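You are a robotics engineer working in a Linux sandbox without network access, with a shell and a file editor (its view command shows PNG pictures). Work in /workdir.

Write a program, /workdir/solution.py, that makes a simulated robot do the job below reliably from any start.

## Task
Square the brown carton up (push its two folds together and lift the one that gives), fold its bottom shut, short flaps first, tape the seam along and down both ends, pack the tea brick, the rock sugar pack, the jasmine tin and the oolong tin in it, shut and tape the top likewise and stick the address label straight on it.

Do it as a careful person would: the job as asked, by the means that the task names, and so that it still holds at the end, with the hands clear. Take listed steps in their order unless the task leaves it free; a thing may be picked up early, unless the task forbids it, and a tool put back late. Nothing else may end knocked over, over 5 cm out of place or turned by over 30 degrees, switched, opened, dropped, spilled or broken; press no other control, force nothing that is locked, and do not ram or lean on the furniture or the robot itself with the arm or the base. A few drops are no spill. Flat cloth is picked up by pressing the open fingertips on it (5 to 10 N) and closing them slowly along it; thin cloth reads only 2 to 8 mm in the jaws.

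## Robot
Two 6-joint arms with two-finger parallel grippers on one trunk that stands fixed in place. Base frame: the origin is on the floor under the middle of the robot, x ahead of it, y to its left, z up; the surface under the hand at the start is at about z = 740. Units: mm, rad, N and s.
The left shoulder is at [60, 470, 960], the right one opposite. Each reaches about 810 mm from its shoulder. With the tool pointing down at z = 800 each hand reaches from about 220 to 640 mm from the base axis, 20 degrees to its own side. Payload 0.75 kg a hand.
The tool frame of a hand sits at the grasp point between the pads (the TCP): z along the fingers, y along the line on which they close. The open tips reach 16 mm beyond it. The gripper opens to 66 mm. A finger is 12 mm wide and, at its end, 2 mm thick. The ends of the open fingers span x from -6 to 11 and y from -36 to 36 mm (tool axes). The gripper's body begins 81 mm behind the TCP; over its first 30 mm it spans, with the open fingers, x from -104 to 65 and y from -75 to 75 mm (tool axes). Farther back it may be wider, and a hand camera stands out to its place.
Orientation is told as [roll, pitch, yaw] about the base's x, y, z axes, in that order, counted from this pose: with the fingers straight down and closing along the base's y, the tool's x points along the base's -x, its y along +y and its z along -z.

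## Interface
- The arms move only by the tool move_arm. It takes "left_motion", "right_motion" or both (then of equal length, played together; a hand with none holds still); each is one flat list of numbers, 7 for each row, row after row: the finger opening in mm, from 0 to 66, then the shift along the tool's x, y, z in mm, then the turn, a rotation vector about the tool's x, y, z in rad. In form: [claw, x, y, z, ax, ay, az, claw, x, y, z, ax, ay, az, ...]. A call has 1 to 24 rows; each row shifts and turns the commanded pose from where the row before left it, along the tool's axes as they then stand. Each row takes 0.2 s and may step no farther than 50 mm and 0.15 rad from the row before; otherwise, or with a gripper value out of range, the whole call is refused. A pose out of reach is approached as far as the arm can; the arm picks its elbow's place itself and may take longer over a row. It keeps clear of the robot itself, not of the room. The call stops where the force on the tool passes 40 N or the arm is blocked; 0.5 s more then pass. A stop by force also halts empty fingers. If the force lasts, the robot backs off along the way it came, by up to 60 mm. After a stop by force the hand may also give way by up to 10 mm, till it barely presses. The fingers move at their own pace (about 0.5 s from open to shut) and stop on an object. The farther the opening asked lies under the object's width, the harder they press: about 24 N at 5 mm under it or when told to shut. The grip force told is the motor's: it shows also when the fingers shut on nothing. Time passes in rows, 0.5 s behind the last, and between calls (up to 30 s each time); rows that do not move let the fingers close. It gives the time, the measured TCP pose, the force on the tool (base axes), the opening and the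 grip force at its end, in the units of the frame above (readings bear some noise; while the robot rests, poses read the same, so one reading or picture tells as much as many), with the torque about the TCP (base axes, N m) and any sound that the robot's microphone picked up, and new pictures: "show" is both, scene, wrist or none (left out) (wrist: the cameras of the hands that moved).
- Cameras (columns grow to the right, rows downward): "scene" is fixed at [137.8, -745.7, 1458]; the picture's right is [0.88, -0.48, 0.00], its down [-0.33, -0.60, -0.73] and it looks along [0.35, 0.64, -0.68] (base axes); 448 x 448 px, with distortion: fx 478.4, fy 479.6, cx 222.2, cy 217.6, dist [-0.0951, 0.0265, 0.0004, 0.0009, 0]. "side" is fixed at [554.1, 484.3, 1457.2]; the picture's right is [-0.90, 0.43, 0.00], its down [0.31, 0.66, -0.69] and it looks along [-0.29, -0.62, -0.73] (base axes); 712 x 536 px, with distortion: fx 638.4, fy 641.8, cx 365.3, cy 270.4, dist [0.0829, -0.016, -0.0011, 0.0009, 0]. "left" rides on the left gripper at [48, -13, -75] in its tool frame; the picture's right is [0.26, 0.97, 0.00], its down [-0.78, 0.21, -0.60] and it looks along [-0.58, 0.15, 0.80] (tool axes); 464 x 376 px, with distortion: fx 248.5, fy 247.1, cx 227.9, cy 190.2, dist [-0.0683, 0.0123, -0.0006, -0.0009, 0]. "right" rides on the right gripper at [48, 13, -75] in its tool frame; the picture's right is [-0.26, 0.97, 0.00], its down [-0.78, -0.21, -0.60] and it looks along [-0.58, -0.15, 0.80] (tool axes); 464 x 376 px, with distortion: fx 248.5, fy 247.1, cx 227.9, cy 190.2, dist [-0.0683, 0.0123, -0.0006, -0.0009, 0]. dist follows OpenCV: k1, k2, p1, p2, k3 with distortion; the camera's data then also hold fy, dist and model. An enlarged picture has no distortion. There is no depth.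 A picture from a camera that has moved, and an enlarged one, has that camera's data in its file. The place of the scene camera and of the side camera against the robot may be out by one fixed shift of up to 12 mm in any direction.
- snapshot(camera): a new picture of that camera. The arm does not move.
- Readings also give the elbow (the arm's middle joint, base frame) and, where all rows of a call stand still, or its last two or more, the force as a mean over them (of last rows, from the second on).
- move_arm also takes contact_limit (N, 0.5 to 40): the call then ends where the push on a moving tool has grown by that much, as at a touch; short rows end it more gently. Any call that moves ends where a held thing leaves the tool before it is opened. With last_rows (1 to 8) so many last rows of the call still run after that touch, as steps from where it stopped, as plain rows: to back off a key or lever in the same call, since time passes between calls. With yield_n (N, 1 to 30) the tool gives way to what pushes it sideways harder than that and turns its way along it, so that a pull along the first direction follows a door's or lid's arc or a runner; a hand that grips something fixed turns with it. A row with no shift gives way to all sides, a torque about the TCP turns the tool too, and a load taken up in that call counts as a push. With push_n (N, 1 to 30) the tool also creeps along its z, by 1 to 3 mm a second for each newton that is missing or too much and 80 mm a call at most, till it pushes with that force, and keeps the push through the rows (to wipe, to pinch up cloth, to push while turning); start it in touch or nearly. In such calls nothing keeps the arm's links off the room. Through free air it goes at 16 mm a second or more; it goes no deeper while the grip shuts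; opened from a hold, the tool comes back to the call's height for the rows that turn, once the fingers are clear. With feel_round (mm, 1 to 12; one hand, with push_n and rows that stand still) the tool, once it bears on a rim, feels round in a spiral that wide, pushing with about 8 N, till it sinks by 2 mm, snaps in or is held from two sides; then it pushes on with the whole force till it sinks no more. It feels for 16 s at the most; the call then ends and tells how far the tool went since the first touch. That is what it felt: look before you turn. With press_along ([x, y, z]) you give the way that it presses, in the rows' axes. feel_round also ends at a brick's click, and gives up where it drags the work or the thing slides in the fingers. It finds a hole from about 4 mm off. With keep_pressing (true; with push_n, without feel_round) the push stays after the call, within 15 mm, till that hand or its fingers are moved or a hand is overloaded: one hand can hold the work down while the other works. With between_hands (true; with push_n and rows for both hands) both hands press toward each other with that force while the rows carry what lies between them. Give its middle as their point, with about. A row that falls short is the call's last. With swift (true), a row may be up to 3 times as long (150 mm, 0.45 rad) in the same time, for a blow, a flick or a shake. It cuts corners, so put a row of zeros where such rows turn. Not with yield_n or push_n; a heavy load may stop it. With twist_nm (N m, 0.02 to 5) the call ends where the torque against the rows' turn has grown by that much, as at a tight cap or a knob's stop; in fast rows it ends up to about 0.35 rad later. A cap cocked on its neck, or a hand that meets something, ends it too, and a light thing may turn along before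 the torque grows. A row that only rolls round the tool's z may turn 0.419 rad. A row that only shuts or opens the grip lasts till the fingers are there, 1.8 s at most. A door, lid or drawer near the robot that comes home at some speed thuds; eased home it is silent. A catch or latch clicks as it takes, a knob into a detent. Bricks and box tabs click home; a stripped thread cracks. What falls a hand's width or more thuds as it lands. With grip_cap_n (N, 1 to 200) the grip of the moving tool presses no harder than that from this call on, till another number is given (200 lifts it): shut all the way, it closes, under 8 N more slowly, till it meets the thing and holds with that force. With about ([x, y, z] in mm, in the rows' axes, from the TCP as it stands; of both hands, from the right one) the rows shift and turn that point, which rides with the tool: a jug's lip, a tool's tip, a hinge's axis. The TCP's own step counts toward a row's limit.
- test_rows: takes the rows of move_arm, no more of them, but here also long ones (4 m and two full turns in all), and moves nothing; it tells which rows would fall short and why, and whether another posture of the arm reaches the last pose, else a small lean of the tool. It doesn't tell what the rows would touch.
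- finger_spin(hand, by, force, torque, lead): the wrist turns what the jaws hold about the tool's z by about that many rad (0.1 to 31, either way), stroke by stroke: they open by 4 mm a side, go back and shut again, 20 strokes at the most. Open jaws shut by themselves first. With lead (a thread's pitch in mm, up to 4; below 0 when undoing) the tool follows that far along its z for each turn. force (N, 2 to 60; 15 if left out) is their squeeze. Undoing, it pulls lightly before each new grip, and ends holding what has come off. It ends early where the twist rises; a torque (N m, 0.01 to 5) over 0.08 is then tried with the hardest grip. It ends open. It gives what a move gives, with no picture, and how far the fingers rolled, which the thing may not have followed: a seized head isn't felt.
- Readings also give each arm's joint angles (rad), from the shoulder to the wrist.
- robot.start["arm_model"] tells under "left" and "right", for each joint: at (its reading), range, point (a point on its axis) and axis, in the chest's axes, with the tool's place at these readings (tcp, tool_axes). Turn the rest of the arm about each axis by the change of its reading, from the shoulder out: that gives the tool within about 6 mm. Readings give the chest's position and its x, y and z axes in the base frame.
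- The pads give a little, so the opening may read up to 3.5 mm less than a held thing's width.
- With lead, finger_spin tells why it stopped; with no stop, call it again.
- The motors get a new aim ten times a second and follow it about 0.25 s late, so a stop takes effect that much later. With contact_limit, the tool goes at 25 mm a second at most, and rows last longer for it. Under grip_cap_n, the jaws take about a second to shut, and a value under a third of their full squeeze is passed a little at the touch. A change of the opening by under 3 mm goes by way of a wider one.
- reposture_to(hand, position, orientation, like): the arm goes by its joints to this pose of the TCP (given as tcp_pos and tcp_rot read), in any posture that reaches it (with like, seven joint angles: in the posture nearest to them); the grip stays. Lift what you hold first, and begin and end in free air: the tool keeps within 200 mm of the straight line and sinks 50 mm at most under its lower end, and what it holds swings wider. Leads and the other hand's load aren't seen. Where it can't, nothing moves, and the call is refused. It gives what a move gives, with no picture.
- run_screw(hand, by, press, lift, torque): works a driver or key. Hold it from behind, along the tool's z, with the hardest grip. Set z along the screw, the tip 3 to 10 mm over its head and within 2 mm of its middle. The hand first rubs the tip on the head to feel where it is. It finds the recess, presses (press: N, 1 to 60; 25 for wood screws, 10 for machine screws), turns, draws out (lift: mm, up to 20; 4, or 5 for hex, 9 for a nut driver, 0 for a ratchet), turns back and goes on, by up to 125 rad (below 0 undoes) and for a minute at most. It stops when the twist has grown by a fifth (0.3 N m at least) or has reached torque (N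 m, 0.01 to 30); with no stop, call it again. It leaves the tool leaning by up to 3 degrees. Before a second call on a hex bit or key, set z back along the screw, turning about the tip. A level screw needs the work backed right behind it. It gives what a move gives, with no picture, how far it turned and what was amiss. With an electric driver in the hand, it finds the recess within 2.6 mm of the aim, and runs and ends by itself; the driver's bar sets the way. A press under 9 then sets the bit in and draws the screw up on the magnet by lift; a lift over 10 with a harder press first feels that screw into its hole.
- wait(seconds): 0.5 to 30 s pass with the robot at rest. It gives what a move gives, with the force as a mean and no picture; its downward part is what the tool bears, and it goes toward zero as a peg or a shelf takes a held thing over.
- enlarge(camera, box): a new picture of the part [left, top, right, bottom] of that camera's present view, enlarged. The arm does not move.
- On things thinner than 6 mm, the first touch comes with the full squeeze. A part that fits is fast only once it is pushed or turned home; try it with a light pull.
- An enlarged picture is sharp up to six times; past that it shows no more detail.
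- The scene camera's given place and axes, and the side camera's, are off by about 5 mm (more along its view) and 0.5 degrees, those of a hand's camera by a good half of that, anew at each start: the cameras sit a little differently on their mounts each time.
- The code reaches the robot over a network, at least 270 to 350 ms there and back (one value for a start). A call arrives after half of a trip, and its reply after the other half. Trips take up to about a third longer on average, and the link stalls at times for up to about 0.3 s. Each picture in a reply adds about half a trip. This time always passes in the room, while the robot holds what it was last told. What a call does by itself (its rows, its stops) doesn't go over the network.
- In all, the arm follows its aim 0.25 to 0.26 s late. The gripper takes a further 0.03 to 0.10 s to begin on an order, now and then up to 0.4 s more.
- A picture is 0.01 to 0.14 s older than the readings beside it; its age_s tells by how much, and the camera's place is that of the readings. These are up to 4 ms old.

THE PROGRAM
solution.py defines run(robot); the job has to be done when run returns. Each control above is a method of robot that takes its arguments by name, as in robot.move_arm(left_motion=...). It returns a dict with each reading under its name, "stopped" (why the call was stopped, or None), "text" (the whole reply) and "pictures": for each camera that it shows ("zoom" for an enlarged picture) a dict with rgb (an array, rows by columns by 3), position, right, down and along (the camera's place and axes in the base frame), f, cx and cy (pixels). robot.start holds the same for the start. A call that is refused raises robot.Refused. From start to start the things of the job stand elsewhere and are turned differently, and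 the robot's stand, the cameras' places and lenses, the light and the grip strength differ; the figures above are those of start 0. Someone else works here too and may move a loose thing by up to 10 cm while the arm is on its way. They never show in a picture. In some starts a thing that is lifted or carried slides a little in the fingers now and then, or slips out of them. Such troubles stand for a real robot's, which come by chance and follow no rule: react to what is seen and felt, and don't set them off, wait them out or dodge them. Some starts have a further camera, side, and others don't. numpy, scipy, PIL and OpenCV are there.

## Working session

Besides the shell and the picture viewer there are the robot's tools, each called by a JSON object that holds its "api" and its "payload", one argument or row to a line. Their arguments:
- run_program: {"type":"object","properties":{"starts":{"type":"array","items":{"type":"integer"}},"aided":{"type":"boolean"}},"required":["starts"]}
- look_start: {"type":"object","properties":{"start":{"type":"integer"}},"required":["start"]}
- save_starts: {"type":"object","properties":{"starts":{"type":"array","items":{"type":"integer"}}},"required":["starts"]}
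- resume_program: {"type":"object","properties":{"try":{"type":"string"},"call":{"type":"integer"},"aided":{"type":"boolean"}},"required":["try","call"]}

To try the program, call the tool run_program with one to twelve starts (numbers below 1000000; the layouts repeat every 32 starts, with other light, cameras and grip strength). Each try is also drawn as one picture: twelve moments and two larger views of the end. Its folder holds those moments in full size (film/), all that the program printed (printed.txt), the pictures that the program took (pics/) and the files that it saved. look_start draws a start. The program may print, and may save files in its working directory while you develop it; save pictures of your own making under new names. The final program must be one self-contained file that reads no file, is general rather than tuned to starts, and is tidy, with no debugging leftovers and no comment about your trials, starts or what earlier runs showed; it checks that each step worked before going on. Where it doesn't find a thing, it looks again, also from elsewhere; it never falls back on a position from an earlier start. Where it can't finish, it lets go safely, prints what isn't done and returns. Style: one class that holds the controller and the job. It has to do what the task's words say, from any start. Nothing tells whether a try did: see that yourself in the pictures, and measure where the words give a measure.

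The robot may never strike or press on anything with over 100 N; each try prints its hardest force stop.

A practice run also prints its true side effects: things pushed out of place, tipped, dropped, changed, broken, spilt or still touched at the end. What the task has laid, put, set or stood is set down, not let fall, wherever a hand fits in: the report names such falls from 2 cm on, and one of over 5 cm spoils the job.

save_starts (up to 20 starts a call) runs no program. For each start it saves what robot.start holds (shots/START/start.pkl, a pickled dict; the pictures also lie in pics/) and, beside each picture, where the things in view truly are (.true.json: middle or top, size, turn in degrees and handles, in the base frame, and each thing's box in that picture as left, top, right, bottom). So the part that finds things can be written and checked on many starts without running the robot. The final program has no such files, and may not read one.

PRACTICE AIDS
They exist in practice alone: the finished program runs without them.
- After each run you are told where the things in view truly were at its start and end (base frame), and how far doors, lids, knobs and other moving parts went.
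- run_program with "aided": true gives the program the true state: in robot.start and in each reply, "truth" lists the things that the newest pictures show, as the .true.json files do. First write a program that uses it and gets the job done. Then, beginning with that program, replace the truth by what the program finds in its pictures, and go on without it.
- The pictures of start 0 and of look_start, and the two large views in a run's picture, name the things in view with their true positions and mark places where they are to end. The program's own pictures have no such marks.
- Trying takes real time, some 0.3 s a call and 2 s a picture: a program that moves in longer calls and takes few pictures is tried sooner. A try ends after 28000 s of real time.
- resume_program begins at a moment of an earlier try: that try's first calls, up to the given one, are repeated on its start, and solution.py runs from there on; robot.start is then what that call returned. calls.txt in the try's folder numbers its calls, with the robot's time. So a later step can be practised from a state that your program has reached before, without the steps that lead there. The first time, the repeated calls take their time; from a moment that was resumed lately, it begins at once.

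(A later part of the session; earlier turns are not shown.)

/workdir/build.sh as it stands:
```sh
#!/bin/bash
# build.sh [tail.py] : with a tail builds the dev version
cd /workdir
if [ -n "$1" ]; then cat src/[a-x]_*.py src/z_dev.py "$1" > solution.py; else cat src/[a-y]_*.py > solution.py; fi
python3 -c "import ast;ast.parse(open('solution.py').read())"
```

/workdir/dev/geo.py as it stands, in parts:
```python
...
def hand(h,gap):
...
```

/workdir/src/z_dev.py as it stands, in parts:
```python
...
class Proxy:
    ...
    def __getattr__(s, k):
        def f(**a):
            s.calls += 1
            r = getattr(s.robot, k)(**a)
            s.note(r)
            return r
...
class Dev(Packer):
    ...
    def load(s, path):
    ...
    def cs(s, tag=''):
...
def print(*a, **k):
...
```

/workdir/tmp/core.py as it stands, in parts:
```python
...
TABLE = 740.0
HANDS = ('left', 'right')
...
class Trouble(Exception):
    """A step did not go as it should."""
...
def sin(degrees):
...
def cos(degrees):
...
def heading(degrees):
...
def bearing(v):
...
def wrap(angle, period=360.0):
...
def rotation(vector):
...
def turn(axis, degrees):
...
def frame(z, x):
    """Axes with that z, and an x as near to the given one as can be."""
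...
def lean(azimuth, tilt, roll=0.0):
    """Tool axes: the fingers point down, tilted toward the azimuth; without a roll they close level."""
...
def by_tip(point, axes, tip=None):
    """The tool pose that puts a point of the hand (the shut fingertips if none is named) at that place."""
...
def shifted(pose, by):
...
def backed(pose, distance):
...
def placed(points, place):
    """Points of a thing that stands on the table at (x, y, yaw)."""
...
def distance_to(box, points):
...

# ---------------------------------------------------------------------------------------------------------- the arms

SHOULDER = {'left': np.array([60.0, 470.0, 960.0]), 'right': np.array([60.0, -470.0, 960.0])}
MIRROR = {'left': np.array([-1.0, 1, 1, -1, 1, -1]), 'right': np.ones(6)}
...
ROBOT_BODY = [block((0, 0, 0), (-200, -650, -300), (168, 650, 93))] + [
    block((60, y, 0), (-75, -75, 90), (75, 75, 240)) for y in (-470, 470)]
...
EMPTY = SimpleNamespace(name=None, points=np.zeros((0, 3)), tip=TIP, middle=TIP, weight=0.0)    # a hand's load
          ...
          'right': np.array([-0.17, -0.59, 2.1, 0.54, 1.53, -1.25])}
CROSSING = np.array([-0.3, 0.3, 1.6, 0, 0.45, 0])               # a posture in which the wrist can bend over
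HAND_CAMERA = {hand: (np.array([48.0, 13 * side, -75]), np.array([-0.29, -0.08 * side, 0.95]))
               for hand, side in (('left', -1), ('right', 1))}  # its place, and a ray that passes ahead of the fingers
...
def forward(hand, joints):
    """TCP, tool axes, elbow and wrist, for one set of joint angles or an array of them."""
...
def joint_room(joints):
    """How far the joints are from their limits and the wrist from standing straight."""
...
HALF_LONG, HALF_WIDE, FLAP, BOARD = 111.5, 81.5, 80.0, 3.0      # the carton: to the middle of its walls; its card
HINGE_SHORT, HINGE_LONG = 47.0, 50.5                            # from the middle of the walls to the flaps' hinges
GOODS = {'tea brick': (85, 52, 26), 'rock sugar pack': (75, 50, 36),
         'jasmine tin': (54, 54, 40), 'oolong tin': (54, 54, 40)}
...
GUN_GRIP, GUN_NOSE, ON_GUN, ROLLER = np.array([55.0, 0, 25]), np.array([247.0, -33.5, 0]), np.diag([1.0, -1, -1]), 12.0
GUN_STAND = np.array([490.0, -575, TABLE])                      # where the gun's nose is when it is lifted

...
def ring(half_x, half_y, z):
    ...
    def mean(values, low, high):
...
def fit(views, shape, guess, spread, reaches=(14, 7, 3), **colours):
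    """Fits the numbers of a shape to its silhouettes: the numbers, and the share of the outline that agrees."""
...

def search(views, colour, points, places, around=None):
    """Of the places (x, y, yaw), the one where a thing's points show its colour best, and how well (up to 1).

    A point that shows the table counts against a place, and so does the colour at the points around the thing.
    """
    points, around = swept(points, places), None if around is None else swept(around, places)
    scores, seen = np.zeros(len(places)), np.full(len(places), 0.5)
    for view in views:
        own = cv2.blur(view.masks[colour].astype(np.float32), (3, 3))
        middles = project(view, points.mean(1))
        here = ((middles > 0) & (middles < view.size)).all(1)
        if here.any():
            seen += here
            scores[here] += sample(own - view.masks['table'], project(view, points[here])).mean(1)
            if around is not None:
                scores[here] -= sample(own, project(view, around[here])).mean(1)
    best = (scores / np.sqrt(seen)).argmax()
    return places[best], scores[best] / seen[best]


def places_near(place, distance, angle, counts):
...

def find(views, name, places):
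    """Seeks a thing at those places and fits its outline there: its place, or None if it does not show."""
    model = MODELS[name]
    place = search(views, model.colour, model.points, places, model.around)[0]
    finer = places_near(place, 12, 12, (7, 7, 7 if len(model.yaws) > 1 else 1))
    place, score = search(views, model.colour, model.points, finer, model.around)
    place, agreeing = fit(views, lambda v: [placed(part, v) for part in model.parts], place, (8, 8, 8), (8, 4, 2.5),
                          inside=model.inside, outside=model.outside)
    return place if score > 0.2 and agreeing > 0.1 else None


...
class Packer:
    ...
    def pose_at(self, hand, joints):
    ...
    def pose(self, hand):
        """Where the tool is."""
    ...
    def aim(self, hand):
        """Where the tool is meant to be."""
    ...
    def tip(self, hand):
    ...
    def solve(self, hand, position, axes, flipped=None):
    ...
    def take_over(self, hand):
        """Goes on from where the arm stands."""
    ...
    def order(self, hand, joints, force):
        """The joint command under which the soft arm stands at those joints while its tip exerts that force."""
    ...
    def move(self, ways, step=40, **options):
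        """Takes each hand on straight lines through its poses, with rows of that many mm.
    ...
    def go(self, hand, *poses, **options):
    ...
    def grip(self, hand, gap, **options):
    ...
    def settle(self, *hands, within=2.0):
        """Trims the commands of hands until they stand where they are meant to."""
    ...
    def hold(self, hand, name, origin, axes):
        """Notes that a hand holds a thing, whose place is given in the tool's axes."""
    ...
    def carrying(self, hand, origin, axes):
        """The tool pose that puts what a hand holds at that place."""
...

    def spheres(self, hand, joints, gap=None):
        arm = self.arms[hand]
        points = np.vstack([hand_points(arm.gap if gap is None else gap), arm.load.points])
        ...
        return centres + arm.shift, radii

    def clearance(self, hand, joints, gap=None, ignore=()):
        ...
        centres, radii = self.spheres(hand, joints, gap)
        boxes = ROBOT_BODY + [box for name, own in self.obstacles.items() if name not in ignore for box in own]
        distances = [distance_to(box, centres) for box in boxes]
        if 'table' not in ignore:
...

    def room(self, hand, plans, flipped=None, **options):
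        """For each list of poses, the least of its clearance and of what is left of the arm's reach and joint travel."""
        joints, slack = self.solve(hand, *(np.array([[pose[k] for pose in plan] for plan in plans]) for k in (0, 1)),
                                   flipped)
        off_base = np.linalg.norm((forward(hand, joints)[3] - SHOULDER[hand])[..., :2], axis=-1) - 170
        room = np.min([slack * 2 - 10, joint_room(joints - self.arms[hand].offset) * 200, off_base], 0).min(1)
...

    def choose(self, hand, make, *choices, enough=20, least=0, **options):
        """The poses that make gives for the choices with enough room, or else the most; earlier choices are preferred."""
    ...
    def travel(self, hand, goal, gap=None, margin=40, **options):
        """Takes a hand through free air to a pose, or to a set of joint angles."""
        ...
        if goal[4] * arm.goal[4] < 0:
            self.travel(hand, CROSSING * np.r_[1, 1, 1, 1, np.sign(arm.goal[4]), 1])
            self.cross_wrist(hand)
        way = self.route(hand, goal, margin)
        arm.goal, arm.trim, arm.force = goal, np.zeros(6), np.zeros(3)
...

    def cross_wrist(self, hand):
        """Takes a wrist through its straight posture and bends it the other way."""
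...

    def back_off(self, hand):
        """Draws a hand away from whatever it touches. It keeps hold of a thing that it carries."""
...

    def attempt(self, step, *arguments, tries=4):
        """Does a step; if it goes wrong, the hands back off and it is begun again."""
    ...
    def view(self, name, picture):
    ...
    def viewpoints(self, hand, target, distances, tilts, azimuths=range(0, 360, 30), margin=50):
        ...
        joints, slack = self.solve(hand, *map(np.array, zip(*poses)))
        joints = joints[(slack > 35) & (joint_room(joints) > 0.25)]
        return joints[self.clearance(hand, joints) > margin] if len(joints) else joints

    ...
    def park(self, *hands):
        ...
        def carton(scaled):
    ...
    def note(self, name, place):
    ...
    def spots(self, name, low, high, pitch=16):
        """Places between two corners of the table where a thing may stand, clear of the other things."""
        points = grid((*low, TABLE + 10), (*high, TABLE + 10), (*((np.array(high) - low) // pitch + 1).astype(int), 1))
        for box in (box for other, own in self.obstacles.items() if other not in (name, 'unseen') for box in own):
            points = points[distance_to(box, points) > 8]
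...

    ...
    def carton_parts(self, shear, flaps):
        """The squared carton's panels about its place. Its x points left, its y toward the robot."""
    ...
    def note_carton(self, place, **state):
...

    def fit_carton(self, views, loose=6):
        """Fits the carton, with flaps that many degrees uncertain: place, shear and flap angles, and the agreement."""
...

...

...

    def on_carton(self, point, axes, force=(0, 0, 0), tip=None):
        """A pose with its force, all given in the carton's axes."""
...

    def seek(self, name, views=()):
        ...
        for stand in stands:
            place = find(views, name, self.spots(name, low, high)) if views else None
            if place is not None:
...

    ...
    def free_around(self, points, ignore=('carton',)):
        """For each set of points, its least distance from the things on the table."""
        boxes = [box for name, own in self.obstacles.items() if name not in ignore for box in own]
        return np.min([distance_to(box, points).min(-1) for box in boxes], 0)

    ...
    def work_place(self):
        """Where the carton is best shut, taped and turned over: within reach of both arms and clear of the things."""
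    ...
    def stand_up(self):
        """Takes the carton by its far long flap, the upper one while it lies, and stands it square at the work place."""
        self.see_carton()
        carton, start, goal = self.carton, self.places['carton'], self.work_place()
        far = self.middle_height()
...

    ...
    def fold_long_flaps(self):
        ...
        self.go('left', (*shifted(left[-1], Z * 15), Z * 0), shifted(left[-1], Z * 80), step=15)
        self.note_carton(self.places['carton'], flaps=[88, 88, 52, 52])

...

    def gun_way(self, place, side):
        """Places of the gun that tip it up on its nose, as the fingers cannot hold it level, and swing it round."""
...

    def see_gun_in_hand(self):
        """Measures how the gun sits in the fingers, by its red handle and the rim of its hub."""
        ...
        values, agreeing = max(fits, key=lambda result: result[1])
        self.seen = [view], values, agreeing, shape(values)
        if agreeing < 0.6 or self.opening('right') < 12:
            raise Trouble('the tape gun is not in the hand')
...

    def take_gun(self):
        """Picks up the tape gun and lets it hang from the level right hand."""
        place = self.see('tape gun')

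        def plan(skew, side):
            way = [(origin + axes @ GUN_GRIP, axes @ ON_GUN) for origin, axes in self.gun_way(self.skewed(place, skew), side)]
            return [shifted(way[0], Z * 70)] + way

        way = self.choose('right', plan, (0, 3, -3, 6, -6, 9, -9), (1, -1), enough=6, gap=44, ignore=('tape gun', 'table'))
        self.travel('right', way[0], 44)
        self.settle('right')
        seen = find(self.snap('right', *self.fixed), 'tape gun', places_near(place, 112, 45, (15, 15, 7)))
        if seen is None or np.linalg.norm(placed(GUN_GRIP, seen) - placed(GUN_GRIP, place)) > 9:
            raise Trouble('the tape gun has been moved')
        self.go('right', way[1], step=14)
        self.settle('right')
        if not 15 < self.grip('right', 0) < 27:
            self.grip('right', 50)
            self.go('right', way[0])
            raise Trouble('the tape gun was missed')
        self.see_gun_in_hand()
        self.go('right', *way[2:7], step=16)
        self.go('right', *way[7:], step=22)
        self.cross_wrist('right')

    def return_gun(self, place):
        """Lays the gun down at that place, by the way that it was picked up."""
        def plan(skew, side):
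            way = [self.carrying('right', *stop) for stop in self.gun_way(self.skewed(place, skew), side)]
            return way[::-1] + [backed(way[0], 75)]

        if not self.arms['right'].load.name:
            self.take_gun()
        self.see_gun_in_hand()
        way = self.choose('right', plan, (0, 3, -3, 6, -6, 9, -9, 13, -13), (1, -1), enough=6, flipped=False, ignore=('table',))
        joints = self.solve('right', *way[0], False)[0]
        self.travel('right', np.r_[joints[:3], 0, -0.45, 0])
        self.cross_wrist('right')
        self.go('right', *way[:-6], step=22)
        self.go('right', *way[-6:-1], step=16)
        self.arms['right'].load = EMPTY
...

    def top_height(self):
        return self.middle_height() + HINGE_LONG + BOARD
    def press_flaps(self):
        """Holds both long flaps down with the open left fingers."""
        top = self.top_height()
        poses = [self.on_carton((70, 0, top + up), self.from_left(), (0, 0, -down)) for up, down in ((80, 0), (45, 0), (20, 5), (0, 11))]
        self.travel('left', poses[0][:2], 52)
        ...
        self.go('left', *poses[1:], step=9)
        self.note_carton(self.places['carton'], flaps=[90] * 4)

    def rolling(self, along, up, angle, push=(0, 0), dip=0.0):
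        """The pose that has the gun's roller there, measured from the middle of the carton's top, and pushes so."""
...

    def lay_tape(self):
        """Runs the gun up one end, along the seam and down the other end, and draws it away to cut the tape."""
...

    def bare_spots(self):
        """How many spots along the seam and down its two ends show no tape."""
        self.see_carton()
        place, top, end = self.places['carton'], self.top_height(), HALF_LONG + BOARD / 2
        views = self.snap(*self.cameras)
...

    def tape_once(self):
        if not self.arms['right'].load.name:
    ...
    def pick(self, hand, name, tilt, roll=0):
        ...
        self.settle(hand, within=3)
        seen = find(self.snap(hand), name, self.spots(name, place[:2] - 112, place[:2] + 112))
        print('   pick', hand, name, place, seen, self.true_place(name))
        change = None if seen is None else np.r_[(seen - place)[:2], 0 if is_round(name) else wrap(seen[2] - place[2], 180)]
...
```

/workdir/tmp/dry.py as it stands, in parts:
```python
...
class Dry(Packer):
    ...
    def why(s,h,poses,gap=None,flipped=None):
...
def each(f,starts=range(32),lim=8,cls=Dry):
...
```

View /workdir/tmp/o.png

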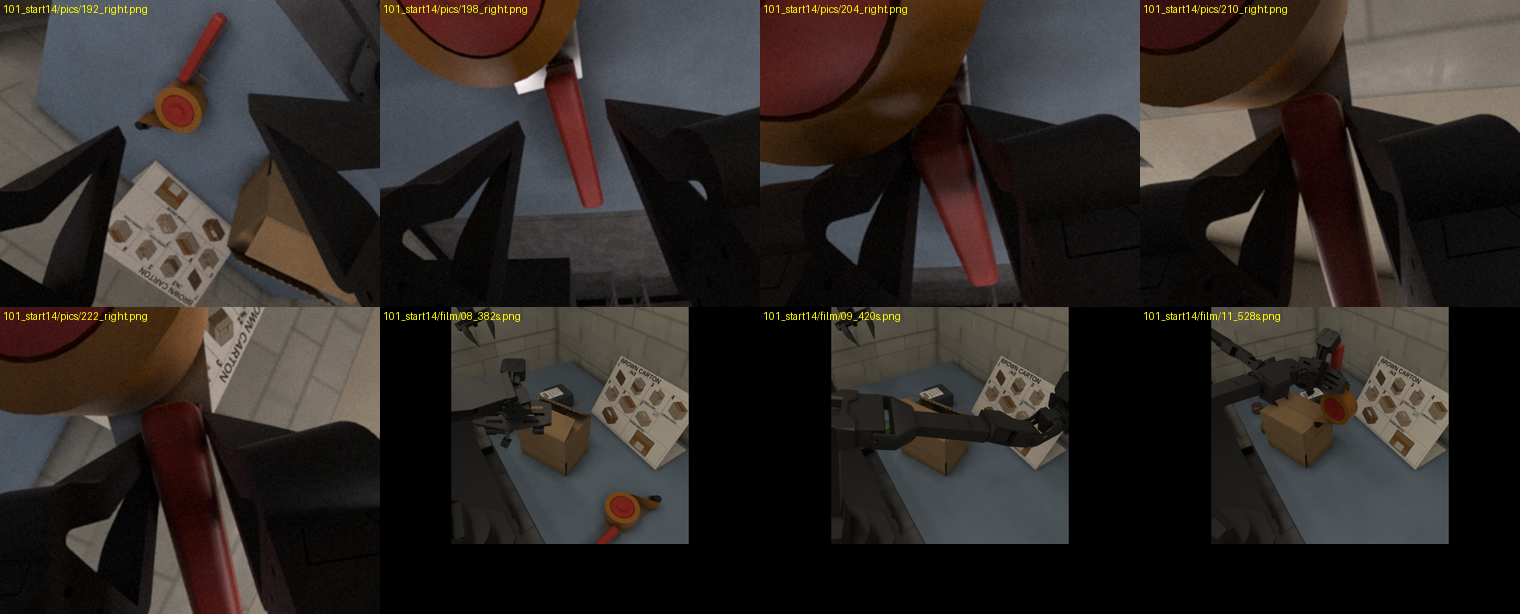

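```bash
cd /workdir
python3 - <<'E'
import re
def sub(f,a,b,n=1):
    s=open(f).read(); assert s.count(a)>=1,(f,a); open(f,'w').write(s.replace(a,b) if n==0 else s.replace(a,b,n))
A,B,C,F='src/a_base.py','src/b_vision.py','src/c_control.py','src/f_tape.py'
sub(A,'''# ---------------------------------------------------------------------------------------------------------- the arms
''','''def hidden(boxes, eyes, points):
    """Whether one of the boxes stands between each eye and each point."""
    behind = np.zeros(np.broadcast(eyes, points).shape[:-1], bool)
    for centre, axes, half in boxes:
        begin, line = (eyes - centre) @ axes, (points - eyes) @ axes + 1e-9
        ends = (-half - begin) / line, (half - begin) / line
        behind |= np.minimum(*ends).max(-1).clip(0) < np.maximum(*ends).min(-1).clip(None, 1)
    return behind


# ---------------------------------------------------------------------------------------------------------- the arms
''')
sub(A,"CROSSING = np.array([-0.3, 0.3, 1.6, 0, 0.45, 0])               # a posture in which the wrist can bend over",
      "CROSSING = np.array([-0.35, 0.1, 1.6, -1.57, 0.45, 1.57])       # where the right wrist bends over with the tool level")
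sub(B,'def search(views, colour, points, places, around=None):','def search(views, colour, points, places, around=None, boxes=()):')
sub(B,"    A point that shows the table counts against a place, and so does the colour at the points around the thing.\n",
      "    A point that shows the table counts against a place, and so does the colour at the points around the thing.\n    A picture has no say about a place that one of the boxes hides from it.\n")
sub(B,"here = ((middles > 0) & (middles < view.size)).all(1)\n","here = ((middles > 0) & (middles < view.size)).all(1) & ~hidden(boxes, view.pose[0], points.mean(1))\n")
sub(B,'def find(views, name, places):','def find(views, name, places, boxes):')
sub(B,'places, model.around)[0]','places, model.around, boxes)[0]')
sub(B,'finer, model.around)','finer, model.around, boxes)')
sub(C,'''        """For each list of poses, the least of its clearance and of what is left of the arm's reach and joint travel."""
''','''        """For each list of poses, the least of its clearance and of what is left of the arm's reach and joint travel."""
        if not len(plans):
            raise Trouble(f'the {hand} hand has nowhere to go')
''')
sub(C,'''            self.travel(hand, CROSSING * np.r_[1, 1, 1, 1, np.sign(arm.goal[4]), 1])
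            self.cross_wrist(hand)
''','''            self.travel(hand, self.crossing(hand, arm.goal[4] < 0))
            self.cross_wrist(hand)
''')
s=open(C).read(); i=s.index('    def cross_wrist'); k=s.index('    def back_off')
s=s[:i]+'''    @staticmethod
    def crossing(hand, flipped):
        return CROSSING * MIRROR[hand] * np.r_[1, 1, 1, 1, -1 if flipped else 1, 1]

    def cross_wrist(self, hand):
        """Takes a wrist through its straight posture and bends it the other way."""
        arm = self.arms[hand]
        arm.goal, arm.trim = self.crossing(hand, arm.goal[4] > 0), np.zeros(6)
        self.play({hand: [self.order(hand, arm.goal, arm.force)]})
        if np.abs(self.joints(hand) - arm.goal).max() > 0.25:
            self.take_over(hand)
            raise Trouble('the wrist did not bend over')

'''+s[k:]
open(C,'w').write(s)
sub(C,'''        joints = joints[(slack > 35) & (joint_room(joints) > 0.25)]
''','''        boxes = [box for box in self.boxes() if distance_to(box, target) > 10]
        eyes = np.array([position + axes @ HAND_CAMERA[hand][0] for position, axes in poses])
        in_view = ~hidden(boxes, eyes[:, None], target + ring(25, 25, 0)).any(1)
        joints = joints[in_view & (slack > 35) & (joint_room(joints) > 0.25)]
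''')
sub(C,"boxes = ROBOT_BODY + [box for name, own in self.obstacles.items() if name not in ignore for box in own]\n        distances = [distance_to(box, centres) for box in boxes]",
      "distances = [distance_to(box, centres) for box in ROBOT_BODY + self.boxes(*ignore, unseen=True)]")
sub(C,'''    def spheres(self''','''    def boxes(self, *ignore, unseen=False):
        """The boxes round the things on the table, and if asked round what has not been seen yet."""
        ignore += () if unseen else ('unseen',)
        return [box for name, own in self.obstacles.items() if name not in ignore for box in own]

    def spheres(self''')
sub(C,"for box in (box for other, own in self.obstacles.items() if other not in (name, 'unseen') for box in own):","for box in self.boxes(name):")
sub(C,'''        boxes = [box for name, own in self.obstacles.items() if name not in ignore for box in own]
        return np.min([distance_to(box, points).min(-1) for box in boxes], 0)''','''        return np.min([distance_to(box, points).min(-1) for box in self.boxes(*ignore)], 0)''')
sub(C,"find(views, name, self.spots(name, low, high)) if views","find(views, name, self.spots(name, low, high), self.boxes(name)) if views")
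sub('src/h_pack.py',"place[:2] + 112))\n","place[:2] + 112), self.boxes(name))\n")
s=open(C).read(); i=s.index('    def fit_carton'); k=s.index('    def on_carton')
s=s[:i]+'''    def fit_carton(self, views, flaps):
        """Fits the carton with its flaps at about those angles: place, shear and flap angles, and the agreement."""
        def shape(values):
            return [placed(part, values) for part in self.carton_parts(values[3], values[4:])]

        known, shear = self.places['carton'], self.carton.shear
        points = np.vstack([part[::2] * 0.8 + part.mean(0) * 0.2 for part in self.carton_parts(shear, flaps)])
        sought = search(views, 'card', points, places_near(known, 120, 30, (17, 17, 7)))[0]
        return [fit(views, shape, np.r_[place, shear, flaps], (20, 20, 8, 5, 6, 6, 6, 6), outside=('table', 'white', 'dark'))
                for place in (known, sought)]

    def see_carton(self, hands=HANDS, states=()):
        """Finds the squared carton anew with the fixed cameras and those hands' cameras.

        Its flaps may be as last noted or in one of those states.
        """
        if hands:
            self.park(*hands)
        views = self.snap(*hands, *self.fixed)
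        fits = [result for flaps in (self.carton.flaps, *states) for result in self.fit_carton(views, flaps)]
        values, agreeing = max(fits, key=lambda result: result[1])
        self.seen = views, values, agreeing
        self.cs()
        if agreeing < 0.4:
            raise Trouble('the carton does not look as it should')
        self.note_carton(values[:3], shear=values[3], flaps=np.clip(values[4:], -45, 90))

'''+s[k:]
open(C,'w').write(s)
sub(B,"GUN_STAND = np.array([490.0, -575, TABLE])                      # where the gun's nose is when it is lifted",
      "GUN_STANDS = ((500, -600), (470, -640), (540, -640), (480, -550), (540, -570))     # where the gun is stood on its nose\nSPRUNG, SHUT = [88, 88, 52, 52], [90] * 4                       # the flaps: folded and let go, and held down")
sub('src/e_shut.py',"flaps=[88, 88, 52, 52]","flaps=SPRUNG")

s=open(F).read()
i=s.index('    def gun_way'); k=s.index('    def see_gun_in_hand')
s=s[:i]+'''    @staticmethod
    def gun_way(place, skew, stand):
        """Places of the gun that stand it up on its nose and lift it, as the fingers can only hold it hanging.

        It begins turned by the skew about the spot where it is gripped.
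        """
        yaw, stand = place[2] + skew, np.array([*stand, TABLE])
        nose, ahead = placed(GUN_GRIP, place) + turn(Z, yaw) @ (GUN_NOSE - GUN_GRIP), bearing(stand - SHOULDER['right'])
        stops = [(nose + (stand - nose) * t, yaw + wrap(ahead + 30 - yaw) * t, 42 * t) for t in np.linspace(0, 1, 6)]
        stops += [(stand, ahead + 30 + 105 * t, 42 + 46 * sin(90 * t)) for t in np.linspace(0, 1, 8)[1:]]
        stops.append((stand + Z * 130, ahead + 135, 88))
        return [by_tip(point, turn(Z, yaw) @ turn(Y, pitch), GUN_NOSE) for point, yaw, pitch in stops]

'''+s[k:]
i=s.index('    def take_gun'); k=s.index('    def top_height')
s=s[:i]+'''    def take_gun(self):
        """Picks up the tape gun and lets it hang from the level right hand."""
        place = self.see('tape gun')

        def plan(skew, stand):
            way = [(origin + axes @ GUN_GRIP, axes @ ON_GUN) for origin, axes in self.gun_way(place, skew, stand)]
            return [shifted(way[0], Z * 70)] + way

        way = self.choose('right', plan, (0, 3, -3, 6, -6, 9, -9), GUN_STANDS, enough=6, flipped=False, gap=44,
                          ignore=('tape gun', 'table'))
        self.travel('right', self.solve('right', *way[0], False)[0], 44)
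        self.settle('right')
        seen = find(self.snap('right', *self.fixed), 'tape gun', places_near(place, 112, 45, (15, 15, 7)), ())
        if seen is None or np.linalg.norm(placed(GUN_GRIP, seen) - placed(GUN_GRIP, place)) > 9:
            raise Trouble('the tape gun has been moved')
        self.go('right', way[1], step=14)
        self.settle('right')
        if not 15 < self.grip('right', 0) < 27:
            self.grip('right', 50)
            self.go('right', way[0])
            raise Trouble('the tape gun was missed')
        self.see_gun_in_hand()
        self.arms['right'].load.weight /= 2
        self.go('right', *way[2:-1], step=18)
        self.arms['right'].load.weight *= 2
        self.go('right', way[-1], self.pose_at('right', self.crossing('right', False)), step=25)
        self.cross_wrist('right')

    def hang_gun(self):
        """Brings the hanging gun from wherever it is to beside the carton's near end, above the flaps."""
        self.see_gun_in_hand()
        ready = self.rolling(-190, 100, 180)
        rise = max(0, (ready[0] - self.aim('right')[0])[2])
        self.go('right', (*shifted(self.aim('right'), Z * rise), Z * 0), ready, step=25)

    def return_gun(self, place):
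        """Lays the gun down at that place, by the way that it was picked up."""
        def plan(skew, stand):
            way = [self.carrying('right', *stop) for stop in self.gun_way(place, skew, stand)]
            return way[::-1] + [backed(way[0], 75)]

        if not self.arms['right'].load.name:
            self.take_gun()
        if self.arms['right'].goal[4] < 0:
            self.hang_gun()
            self.go('right', self.pose_at('right', self.crossing('right', True)), step=25)
            self.cross_wrist('right')
        self.see_gun_in_hand()
        way = self.choose('right', plan, (0, 3, -3, 6, -6, 9, -9, 13, -13), GUN_STANDS, enough=6, least=-8, ignore=('table',))
        self.go('right', way[0], shifted(way[1], Z * 15), step=25)
        self.settle('right', within=3)
        self.arms['right'].load.weight /= 2
        self.go('right', *way[1:-1], step=18)
        self.arms['right'].load = EMPTY
        self.go('right', way[-2])
        self.grip('right', 44)
        self.go('right', way[-1], step=20)
        self.note('tape gun', place)

'''+s[k:]
i=s.index('    def lay_tape'); k=s.index('    def bare_spots')
s=s[:i]+'''    def roll(self, *poses):
        """Runs the gun through those poses, while the left hand braces the carton against it. Tells what was heard."""
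        brace, self.sounds = self.aim('left'), []
        self.move({'right': poses, 'left': [(*brace, pose[2] * (-0.7, -0.7, 0) - Z * 13) for pose in poses]}, step=8)
        self.gun_rep()
        return ' '.join(self.sounds)

    def tape_wall(self, side, stops):
        """Rolls along an end wall, and presses harder at each stop where the tape is not heard to come off the roll."""
        heard = ''
        for up, angle, dip in stops:
            for push in (5.5, 8):
                sounds = self.roll(self.rolling(side * (END + ROLLER), up, angle, (-side * push, 0), dip))
                if 'rip' in sounds:
                    break
            heard += sounds
        return heard

    def lay_tape(self):
        """Runs the gun up one end, along the seam and down the other end, and draws it away to cut the tape."""
        at, wall, dip = self.rolling, END + ROLLER, 12 * self.carton.sealed
        self.go('right', at(-wall - 55, 30, 205), at(-wall - 40, -40, 232), at(-wall - 18, -47, 232), step=20)
        self.settle('right')
        near = self.tape_wall(-1, ((-47, 232, 0), (-31, 235, 0), (-14, 233, 0)))
        self.roll(at(-wall, -10, 230), at(-wall, 10, 220), at(6 - END, ROLLER + 4, 203))
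        along = self.roll(at(10 - END, ROLLER, 195, (1, -6)))
        along += self.roll(at(12 - END, ROLLER + 5, 193), at(25 - END, ROLLER + 4, 187))
        along += self.roll(at(26 - END, ROLLER, 186, (0, -7)), at(-65, ROLLER, 182, (0, -7)))
        if np.linalg.norm(self.tip('right') - placed((-65, 0, self.top_height() + ROLLER), self.places['carton'])) > 19:
            raise Trouble('the roller is caught')
        along += self.roll(at(-10, ROLLER, 178, (0, -7)))
        self.press_far_flap()
        along += self.roll(at(40, ROLLER, 175, (0, -7)), at(END - 5, ROLLER, 168, (0, -7)))
        self.roll(at(wall + 1, 9, 150, (0, -3)), at(wall + 6, -3, 115), at(wall + 6, -15, 100, dip=dip / 4))
        self.settle('right')
        far = self.tape_wall(1, ((-15, 100, dip / 4), (-32, 100, dip * 0.6), (-49, 102, dip)))
        self.roll(at(wall + 12, -47, 105, dip=dip))
        self.go('right', at(END + 50, -46, 115, dip=dip / 2), at(END + 90, -20, 135), at(END + 100, 60, 150), step=12); self.gun_rep()
        self.go('left', (*shifted(self.aim('left'), Z * 20), Z * 0), step=10)
        self.go('right', at(END + 60, 90, 175), step=25)
        return min(near.count('rip'), far.count('rip')) > 1 and 'snap' not in along + far

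'''+s[k:]
s=s.replace('''        self.note_carton(self.places['carton'], flaps=[90] * 4)
''','''        self.note_carton(self.places['carton'], flaps=SHUT)

    def press_far_flap(self):
        """Takes the left hand off the seam, to hold the carton down beside the gun's way."""
        def plan(swing, tilt, along):
            return [self.on_carton((along, -67, self.top_height() + up), lean(180 - swing, tilt, -90), (0, 0, -down))
                    for up, down in ((35, 0), (0, 13))]

        self.go('left', (*shifted(self.aim('left'), Z * 12), Z * 0), backed(shifted(self.aim('left'), Z * 30), 60), step=15)
        way = self.choose('left', plan, (40, 33, 26), (60, 52, 68), (85, 97), gap=0, ignore=('carton', 'right'))
        self.travel('left', way[0][:2], 0, margin=20)
        self.settle('left', within=3)
        self.go('left', way[1], step=9)
''')
s=s.replace("((80, 0), (45, 0), (20, 5), (0, 11))","((80, 0), (45, 0), (20, 5), (0, 13))")
s=s.replace("place, top, end = self.places['carton'], self.top_height(), HALF_LONG + BOARD / 2","place, top, end = self.places['carton'], self.top_height(), END")
s=s.replace('''        self.see_carton()
        place, top''','''        self.see_carton(states=[SPRUNG])
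        place, top''')
i=s.index('    def tape_once')
s=s[:i]+'''    def tape_once(self, home):
        """One strip from end to end. Tells whether it was heard to go on in one piece."""
        self.park('left')
        if self.arms['right'].load.name:
            self.see_gun_in_hand()
            if self.arms['right'].goal[4] > 0 or self.arms['right'].load.axes[0, 0] < cos(14):
                self.return_gun(home)
        if not self.arms['right'].load.name:
            self.take_gun()
        self.hang_gun()
        if self.arms['right'].load.axes[0, 0] < cos(14):
            raise Trouble('the tape gun has turned in the fingers')
        self.see_carton(('left',), [SPRUNG])
        self.press_flaps()
        return self.lay_tape()

    def tape(self):
        """Tapes the seam, and again where the sound or a look tells that tape is missing."""
        home = self.attempt(self.see, 'tape gun')
        for _ in range(3):
            if not self.attempt(self.tape_once, home, tries=5):
                print('Once more, as the tape broke off.')
                self.attempt(self.tape_once, home, tries=5)
            self.attempt(self.return_gun, home)
            if not self.attempt(self.bare_spots):
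                return
        raise Trouble('the tape does not hold everywhere')
'''
s=s.replace("        self.seen = [view], values, agreeing, shape(values)\n","        self.seen = [view], values, agreeing, shape(values); print(self.robot.calls, 'seat', values, round(agreeing, 2), self.opening('right'), self.reading['right_grasp_force'])\n")
open(F,'w').write(s)
sub(B,"HINGE_SHORT, HINGE_LONG = 47.0, 50.5 ","END = HALF_LONG + BOARD / 2                                     # from its middle to the outside of an end wall\nHINGE_SHORT, HINGE_LONG = 47.0, 50.5 ")
E
cat > tmp/d10.py <<'E'
from dry import *
class D(Dry):
    def see(s,n): return s.places[n]
    def snap(s,*a): return []
    def opening(s,h): return 21
    def see_gun_in_hand(s): s.hold('right','tape gun',*by_tip(np.zeros(3),rotation(np.radians([0,SEAT,0]))@ON_GUN,GUN_GRIP)); s.held={'tape gun'}
    def gun_rep(s): pass
    def play(s,tracks,**o):
        if 'right' in tracks and s.arms['right'].load.name:
            a=s.arms['right']; t=tracks['right']; Q=np.vstack([np.linspace(p,q,4)[1:] for p,q in zip([a.ordered]+list(t[:-1]),t)])
            p,R=forward('right',Q)[:2]; nose=(p+R@(a.load.origin+a.load.axes@GUN_NOSE))[:,2]
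            tq=np.abs((R@a.load.axes)[:,2,2])*(nose>TABLE+6); s.tq=max(getattr(s,'tq',0),tq.max())
        super().play(tracks,**o)
    def see_carton(s,hands=HANDS,states=()):
        if hands: s.park(*hands)
import core
SEAT=float(sys.argv[1]); sealed=int(sys.argv[2])
def f(j):
    core.find=lambda v,n,p,b:j.places[n]
    for g in GOODS:
        if j.places[g][1]<40: j.obstacles.pop(g)
    j.carton.sealed=bool(sealed); j.note_carton(j.work_place(),lying=False,flaps=SPRUNG)
    home=j.places['tape gun']; j.take_gun(); r=j.left_room[:2]
    j.hang_gun(); j.press_flaps(); j.lay_tape(); j.return_gun(home)
    return '%s %.0f %s ret %.0f %s tilt %.0f'%(j.places['carton'],*r,*j.left_room[:2],np.degrees(np.arcsin(j.tq)))
each(f,cls=D,lim=6)
E
OMP_NUM_THREADS=1 python3 tmp/d10.py 0 0 | cut -c1-260
```

```text
0 [ 380. -170.  110.] 51 [0, (500, -600)] ret 51 [0, (500, -600)] tilt 7 | take_gun r tape gun -11; cross_wrist r joint -12; hang_gun r joint 4
1 [ 400. -170.  110.] 34 [0, (500, -600)] ret 34 [0, (500, -600)] tilt 7 | take_gun r tape gun -11; cross_wrist r joint -12
2 [ 410. -170.  110.] 12 [6, (500, -600)] ret 12 [6, (500, -600)] tilt 7 | take_gun r tape gun -10; cross_wrist r joint -12
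3 [ 410. -170.  110.] 51 [0, (500, -600)] ret 34 [0, (500, -600)] tilt 7 | take_gun r tape gun -11; cross_wrist r joint -12
4 [ 400. -170.  110.] 36 [0, (500, -600)] ret 36 [0, (500, -600)] tilt 7 | take_gun r tape gun -11; cross_wrist r joint -12
5 [ 400. -170.  110.] 51 [0, (500, -600)] ret 23 [0, (500, -600)] tilt 7 | take_gun r tape gun -11; cross_wrist r joint -12
6 [ 400. -170.  110.] 51 [0, (500, -600)] ret 51 [0, (500, -600)] tilt 7 | take_gun r tape gun -11; cross_wrist r joint -12
7 [ 400. -170.  110.] 51 [0, (500, -600)] ret 51 [0, (500, -600)] tilt 7 | take_gun r tape gun -11; cross_wrist r joint -12
8 [ 400. -170.  110.] 51 [0, (500, -600)] ret 37 [0, (500, -600)] tilt 7 | take_gun r tape gun -11; cross_wrist r joint -12
9 [ 400. -170.  110.] 51 [0, (500, -600)] ret 48 [0, (500, -600)] tilt 7 | take_gun r tape gun -11; cross_wrist r joint -12
10 [ 400. -170.  110.] 25 [0, (500, -600)] ret 25 [0, (500, -600)] tilt 7 | take_gun r tape gun -11; cross_wrist r joint -12
11 [ 400. -170.  110.] 22 [0, (500, -600)] ret 22 [0, (500, -600)] tilt 7 | take_gun r tape gun -11; cross_wrist r joint -12
12 [ 400. -170.  110.] 51 [0, (500, -600)] ret 51 [0, (500, -600)] tilt 7 | take_gun r tape gun -11; cross_wrist r joint -12
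13 [ 400. -170.  110.] 47 [0, (500, -600)] ret 47 [0, (500, -600)] tilt 7 | take_gun r tape gun -11; cross_wrist r joint -12
14 [ 400. -170.  110.] 51 [0, (500, -600)] ret 51 [0, (500, -600)] tilt 7 | take_gun r tape gun -11; cross_wrist r joint -12
15 [ 400. -170.  110.] 48 [0, (500, -600)] ret 48 [0, (500, -600)] tilt 7 | take_gun r tape gun -11; cross_wrist r joint -12
16 [ 400. -170.  110.] 15 [3, (500, -600)] ret 15 [3, (500, -600)] tilt 7 | take_gun r tape gun -10; cross_wrist r joint -12
17 [ 410. -170.  110.] 51 [0, (500, -600)] ret 51 [0, (500, -600)] tilt 7 | take_gun r tape gun -11; cross_wrist r joint -12
18 [ 400. -170.  110.] 13 [9, (500, -600)] ret 13 [9, (500, -600)] tilt 7 | take_gun r tape gun -9; cross_wrist r joint -12
19 [ 400. -170.  110.] 34 [0, (500, -600)] ret 34 [0, (500, -600)] tilt 7 | take_gun r tape gun -11; cross_wrist r joint -12
20 [ 400. -170.  110.] 15 [6, (500, -600)] ret 15 [6, (500, -600)] tilt 7 | take_gun r tape gun -10; cross_wrist r joint -12
21 [ 400. -170.  110.] 8 [9, (500, -600)] ret 8 [9, (500, -600)] tilt 7 | take_gun r tape gun -9; cross_wrist r joint -12
22 [ 400. -170.  110.] 14 [9, (500, -600)] ret 14 [9, (500, -600)] tilt 7 | take_gun r tape gun -9; cross_wrist r joint -12
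23 [ 400. -170.  110.] 51 [0, (500, -600)] ret 51 [0, (500, -600)] tilt 7 | take_gun r tape gun -11; cross_wrist r joint -12
24 [ 400. -170.  110.] 49 [0, (500, -600)] ret 49 [0, (500, -600)] tilt 7 | take_gun r tape gun -11; cross_wrist r joint -12
25 [ 410. -170.  110.] 35 [0, (500, -600)] ret 35 [0, (500, -600)] tilt 7 | take_gun r tape gun -11; cross_wrist r joint -12
26 [ 390. -180.  110.] 51 [0, (500, -600)] ret 51 [0, (500, -600)] tilt 7 | take_gun r tape gun -11; cross_wrist r joint -12; hang_gun r joint 5
27 [ 400. -170.  110.] 48 [0, (500, -600)] ret 48 [0, (500, -600)] tilt 7 | take_gun r tape gun -11; cross_wrist r joint -12
28 [ 400. -170.  110.] 51 [0, (500, -600)] ret 51 [0, (500, -600)] tilt 7 | take_gun r tape gun -11; cross_wrist r joint -12
29 [ 400. -170.  110.] 51 [0, (500, -600)] ret 51 [0, (500, -600)] tilt 7 | take_gun r tape gun -11; cross_wrist r joint -12
30 [ 400. -170.  110.] 14 [0, (500, -600)] ret 14 [0, (500, -600)] tilt 7 | take_gun r tape gun -11; cross_wrist r joint -12
31 !! the right hand has no room @['take_gun', 'choose'] | 
```

```bash
cd /workdir; cat > tmp/d11.py <<'E'
from dry import *
j=Dry(31); j.note_carton(j.work_place(),lying=False,flaps=SPRUNG); print(j.places)
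for skew in (0,9,20):
    way=[(o+a@GUN_GRIP,a@ON_GUN) for o,a in j.gun_way(j.places['tape gun'],skew,(500,-600))]
    j.why('right',[shifted(way[0],Z*70)]+way[:4],44,False)
E
python3 tmp/d11.py | cut -c1-200
```

```text
{'carton': array([ 400., -170.,  110.]), 'tea brick': array([373., 152., -99.]), 'rock sugar pack': array([ 497.,  162., -101.]), 'jasmine tin': array([252.,  99., 135.]), 'oolong tin': array([350., 2
[ 448. -426.  835.] [0.11, 0.34, 1.9, 0.0, 0.89, -3.06] slack 208 jr -0.05 base 391 {'tape gun': 25}
[ 448. -426.  765.] [0.11, 0.5, 1.93, 0.0, 0.7, -3.06] slack 215 jr -0.05 base 391 {'tape gun': 6, 'table': 9}
[ 425. -462.  793.] [0.02, 0.45, 1.92, -0.01, 0.92, 3.1] slack 211 jr -0.08 base 394 {'tape gun': 1}
[ 406. -498.  819.] [-0.05, 0.43, 1.87, -0.05, 1.14, 3.0] slack 199 jr 0.01 base 404 {}
[ 390. -533.  844.] [-0.12, 0.43, 1.8, -0.12, 1.34, 2.92] slack 184 jr 0.10 base 417 {}
[ 448. -426.  835.] [0.11, 0.34, 1.9, 0.0, 0.89, 3.06] slack 208 jr -0.05 base 391 {'tape gun': 23}
[ 448. -426.  765.] [0.11, 0.5, 1.93, 0.0, 0.7, 3.06] slack 215 jr -0.05 base 391 {'tape gun': 3, 'table': 9}
[ 425. -462.  793.] [0.04, 0.45, 1.92, -0.03, 0.92, 3.0] slack 210 jr 0.02 base 394 {'tape gun': 0}
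[ 406. -497.  819.] [-0.04, 0.42, 1.87, -0.08, 1.14, 2.94] slack 200 jr 0.08 base 403 {}
[ 391. -531.  844.] [-0.1, 0.43, 1.8, -0.14, 1.34, 2.88] slack 185 jr 0.13 base 416 {}
[ 448. -426.  835.] [0.11, 0.34, 1.9, 0.0, 0.89, 2.87] slack 208 jr 0.14 base 391 {'tape gun': 22}
[ 448. -426.  765.] [0.11, 0.5, 1.93, 0.0, 0.7, 2.87] slack 215 jr 0.14 base 391 {'tape gun': -1, 'table': 9}
[ 425. -461.  793.] [0.05, 0.45, 1.92, -0.06, 0.91, 2.87] slack 212 jr 0.14 base 393 {'tape gun': -1}
[ 405. -495.  819.] [-0.02, 0.42, 1.88, -0.11, 1.12, 2.86] slack 203 jr 0.15 base 400 {}
[ 390. -529.  844.] [-0.08, 0.42, 1.82, -0.16, 1.32, 2.84] slack 188 jr 0.18 base 413 {}
```

```bash
cd /workdir; python3 - <<'E'
def sub(f,a,b,n=1):
    s=open(f).read(); assert s.count(a)>=1,(f,a); open(f,'w').write(s.replace(a,b) if n==0 else s.replace(a,b,n))
F='src/f_tape.py'
sub(F,"(0, 3, -3, 6, -6, 9, -9), GUN_STANDS, enough=6, flipped=False, gap=44","range(0, 25, 3), GUN_STANDS, enough=8, flipped=False, gap=44")
sub(F,"(0, 3, -3, 6, -6, 9, -9, 13, -13), GUN_STANDS, enough=6","range(0, 25, 3), GUN_STANDS, enough=8")
sub(F,"self.rolling(-190, 100, 180)","self.rolling(-180, 70, 192)")
s=open('src/z_dev.py').read()
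s=s.replace("            s.calls += 1\n","            s.calls += 1\n            if time.time() > DEADLINE: raise SystemError('out of real time')\n")
open('src/z_dev.py','w').write(s)
s=open('build.sh').read()
s=s.replace('"$1" > solution.py;','"$1" > solution.py; echo "DEADLINE = $(( $(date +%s) + 60 * ${2:-50} ))" >> solution.py;')
open('build.sh','w').write(s)
E
for a in "0 0" "0 1" "-12 0" "8 1"; do echo "== $a"; OMP_NUM_THREADS=1 python3 tmp/d10.py $a | sed 's/take_gun r tape gun -[0-9]*;//; s/cross_wrist r joint -12;*//' | awk -F'|' '$2 ~ /[a-z]/ || /!!/' | cut -c1-220; done
```

```text
== 0 0
== 0 1
== -12 0
0 [ 380. -170.  110.] 51 [0, (500, -600)] ret 52 [0, (500, -600)] tilt 10 |   hang_gun r joint -5; roll r joint 3
1 !! a pose is out of the right arm's reach @['return_gun', 'hang_gun', 'go'] |   roll r joint 4
2 [ 410. -170.  110.] 12 [6, (500, -600)] ret 10 [3, (500, -600)] tilt 10 |   hang_gun r joint -7; roll r joint 4
3 [ 410. -170.  110.] 51 [0, (500, -600)] ret 34 [0, (500, -600)] tilt 10 |   hang_gun r joint -7; roll r joint 4
4 !! a pose is out of the right arm's reach @['return_gun', 'hang_gun', 'go'] |   roll r joint 4
5 !! a pose is out of the right arm's reach @['return_gun', 'hang_gun', 'go'] |   roll r joint 4
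6 !! a pose is out of the right arm's reach @['return_gun', 'hang_gun', 'go'] |   roll r joint 4
7 !! a pose is out of the right arm's reach @['return_gun', 'hang_gun', 'go'] |   roll r joint 4
8 !! a pose is out of the right arm's reach @['return_gun', 'hang_gun', 'go'] |   roll r joint 4
9 !! a pose is out of the right arm's reach @['return_gun', 'hang_gun', 'go'] |   roll r joint 4
10 !! a pose is out of the right arm's reach @['return_gun', 'hang_gun', 'go'] |   roll r joint 4
11 !! a pose is out of the right arm's reach @['return_gun', 'hang_gun', 'go'] |   roll r joint 4
12 !! a pose is out of the right arm's reach @['return_gun', 'hang_gun', 'go'] |   roll r joint 4
13 !! a pose is out of the right arm's reach @['return_gun', 'hang_gun', 'go'] |   roll r joint 4
14 !! a pose is out of the right arm's reach @['return_gun', 'hang_gun', 'go'] |   roll r joint 4
15 !! a pose is out of the right arm's reach @['return_gun', 'hang_gun', 'go'] |   roll r joint 4
16 !! a pose is out of the right arm's reach @['return_gun', 'hang_gun', 'go'] |   roll r joint 4
17 [ 410. -170.  110.] 51 [0, (500, -600)] ret 56 [0, (500, -600)] tilt 10 |   hang_gun r joint -7; roll r joint 4
18 !! a pose is out of the right arm's reach @['return_gun', 'hang_gun', 'go'] |   roll r joint 4
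19 !! a pose is out of the right arm's reach @['return_gun', 'hang_gun', 'go'] |   roll r joint 4
20 !! a pose is out of the right arm's reach @['return_gun', 'hang_gun', 'go'] |   roll r joint 4
21 !! a pose is out of the right arm's reach @['return_gun', 'hang_gun', 'go'] |   roll r joint 4
22 !! a pose is out of the right arm's reach @['return_gun', 'hang_gun', 'go'] |   roll r joint 4
23 !! a pose is out of the right arm's reach @['return_gun', 'hang_gun', 'go'] |   roll r joint 4
24 !! a pose is out of the right arm's reach @['return_gun', 'hang_gun', 'go'] |   roll r joint 4
25 [ 410. -170.  110.] 35 [0, (500, -600)] ret 46 [0, (500, -600)] tilt 10 |   hang_gun r joint -7; roll r joint 4
26 [ 390. -180.  110.] 51 [0, (500, -600)] ret 46 [0, (500, -600)] tilt 10 |   hang_gun r joint -5; roll r joint 3
27 !! a pose is out of the right arm's reach @['return_gun', 'hang_gun', 'go'] |   roll r joint 4
28 !! a pose is out of the right arm's reach @['return_gun', 'hang_gun', 'go'] |   roll r joint 4
29 !! a pose is out of the right arm's reach @['return_gun', 'hang_gun', 'go'] |   roll r joint 4
30 !! a pose is out of the right arm's reach @['return_gun', 'hang_gun', 'go'] |   roll r joint 4
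31 !! a pose is out of the right arm's reach @['return_gun', 'hang_gun', 'go'] |   roll r joint 4
== 8 1
```

```bash
cd /workdir; python3 - <<'E'
F='src/f_tape.py'
s=open(F).read()
i=s.index("        ready = self.rolling(-180"); k=s.index("    def return_gun")
s=s[:i]+'''        here, ready = self.aim('right'), self.rolling(-180, 70, 192)
        way = [(np.maximum(here[0], (-np.inf, -np.inf, ready[0][2])), here[1]), ready[:2]]
        self.go('right', *((point, frame(heading(bearing(axes[:, 2])) + Z * 0.08, axes[:, 0]), Z * 0) for point, axes in way),
                step=25)

'''+s[k:]
open(F,'w').write(s)
E
for a in "0 0" "0 1" "-13 0" "-13 1" "10 1"; do echo "== $a"; OMP_NUM_THREADS=1 python3 tmp/d10.py $a | sed 's/take_gun r tape gun -[0-9]*;//; s/cross_wrist r joint -12;*//' | awk -F'|' '$2 ~ /[a-z]/ || /!!/' | cut -c1-220 | head -4; done
```

```text
== 0 0
== 0 1
== -13 0
0 [ 380. -170.  110.] 51 [0, (500, -600)] ret 49 [0, (500, -600)] tilt 18 |   roll r joint 0
1 [ 400. -170.  110.] 34 [0, (500, -600)] ret 14 [0, (500, -600)] tilt 18 |   roll r joint 1
2 [ 410. -170.  110.] 12 [6, (500, -600)] ret 12 [3, (500, -600)] tilt 18 |   roll r joint 1
3 [ 410. -170.  110.] 51 [0, (500, -600)] ret 34 [0, (500, -600)] tilt 18 |   roll r joint 1
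== -13 1
0 [ 390. -205.  110.] 51 [0, (500, -600)] ret 49 [0, (500, -600)] tilt 18 |   hang_gun r board 0
== 10 1
```

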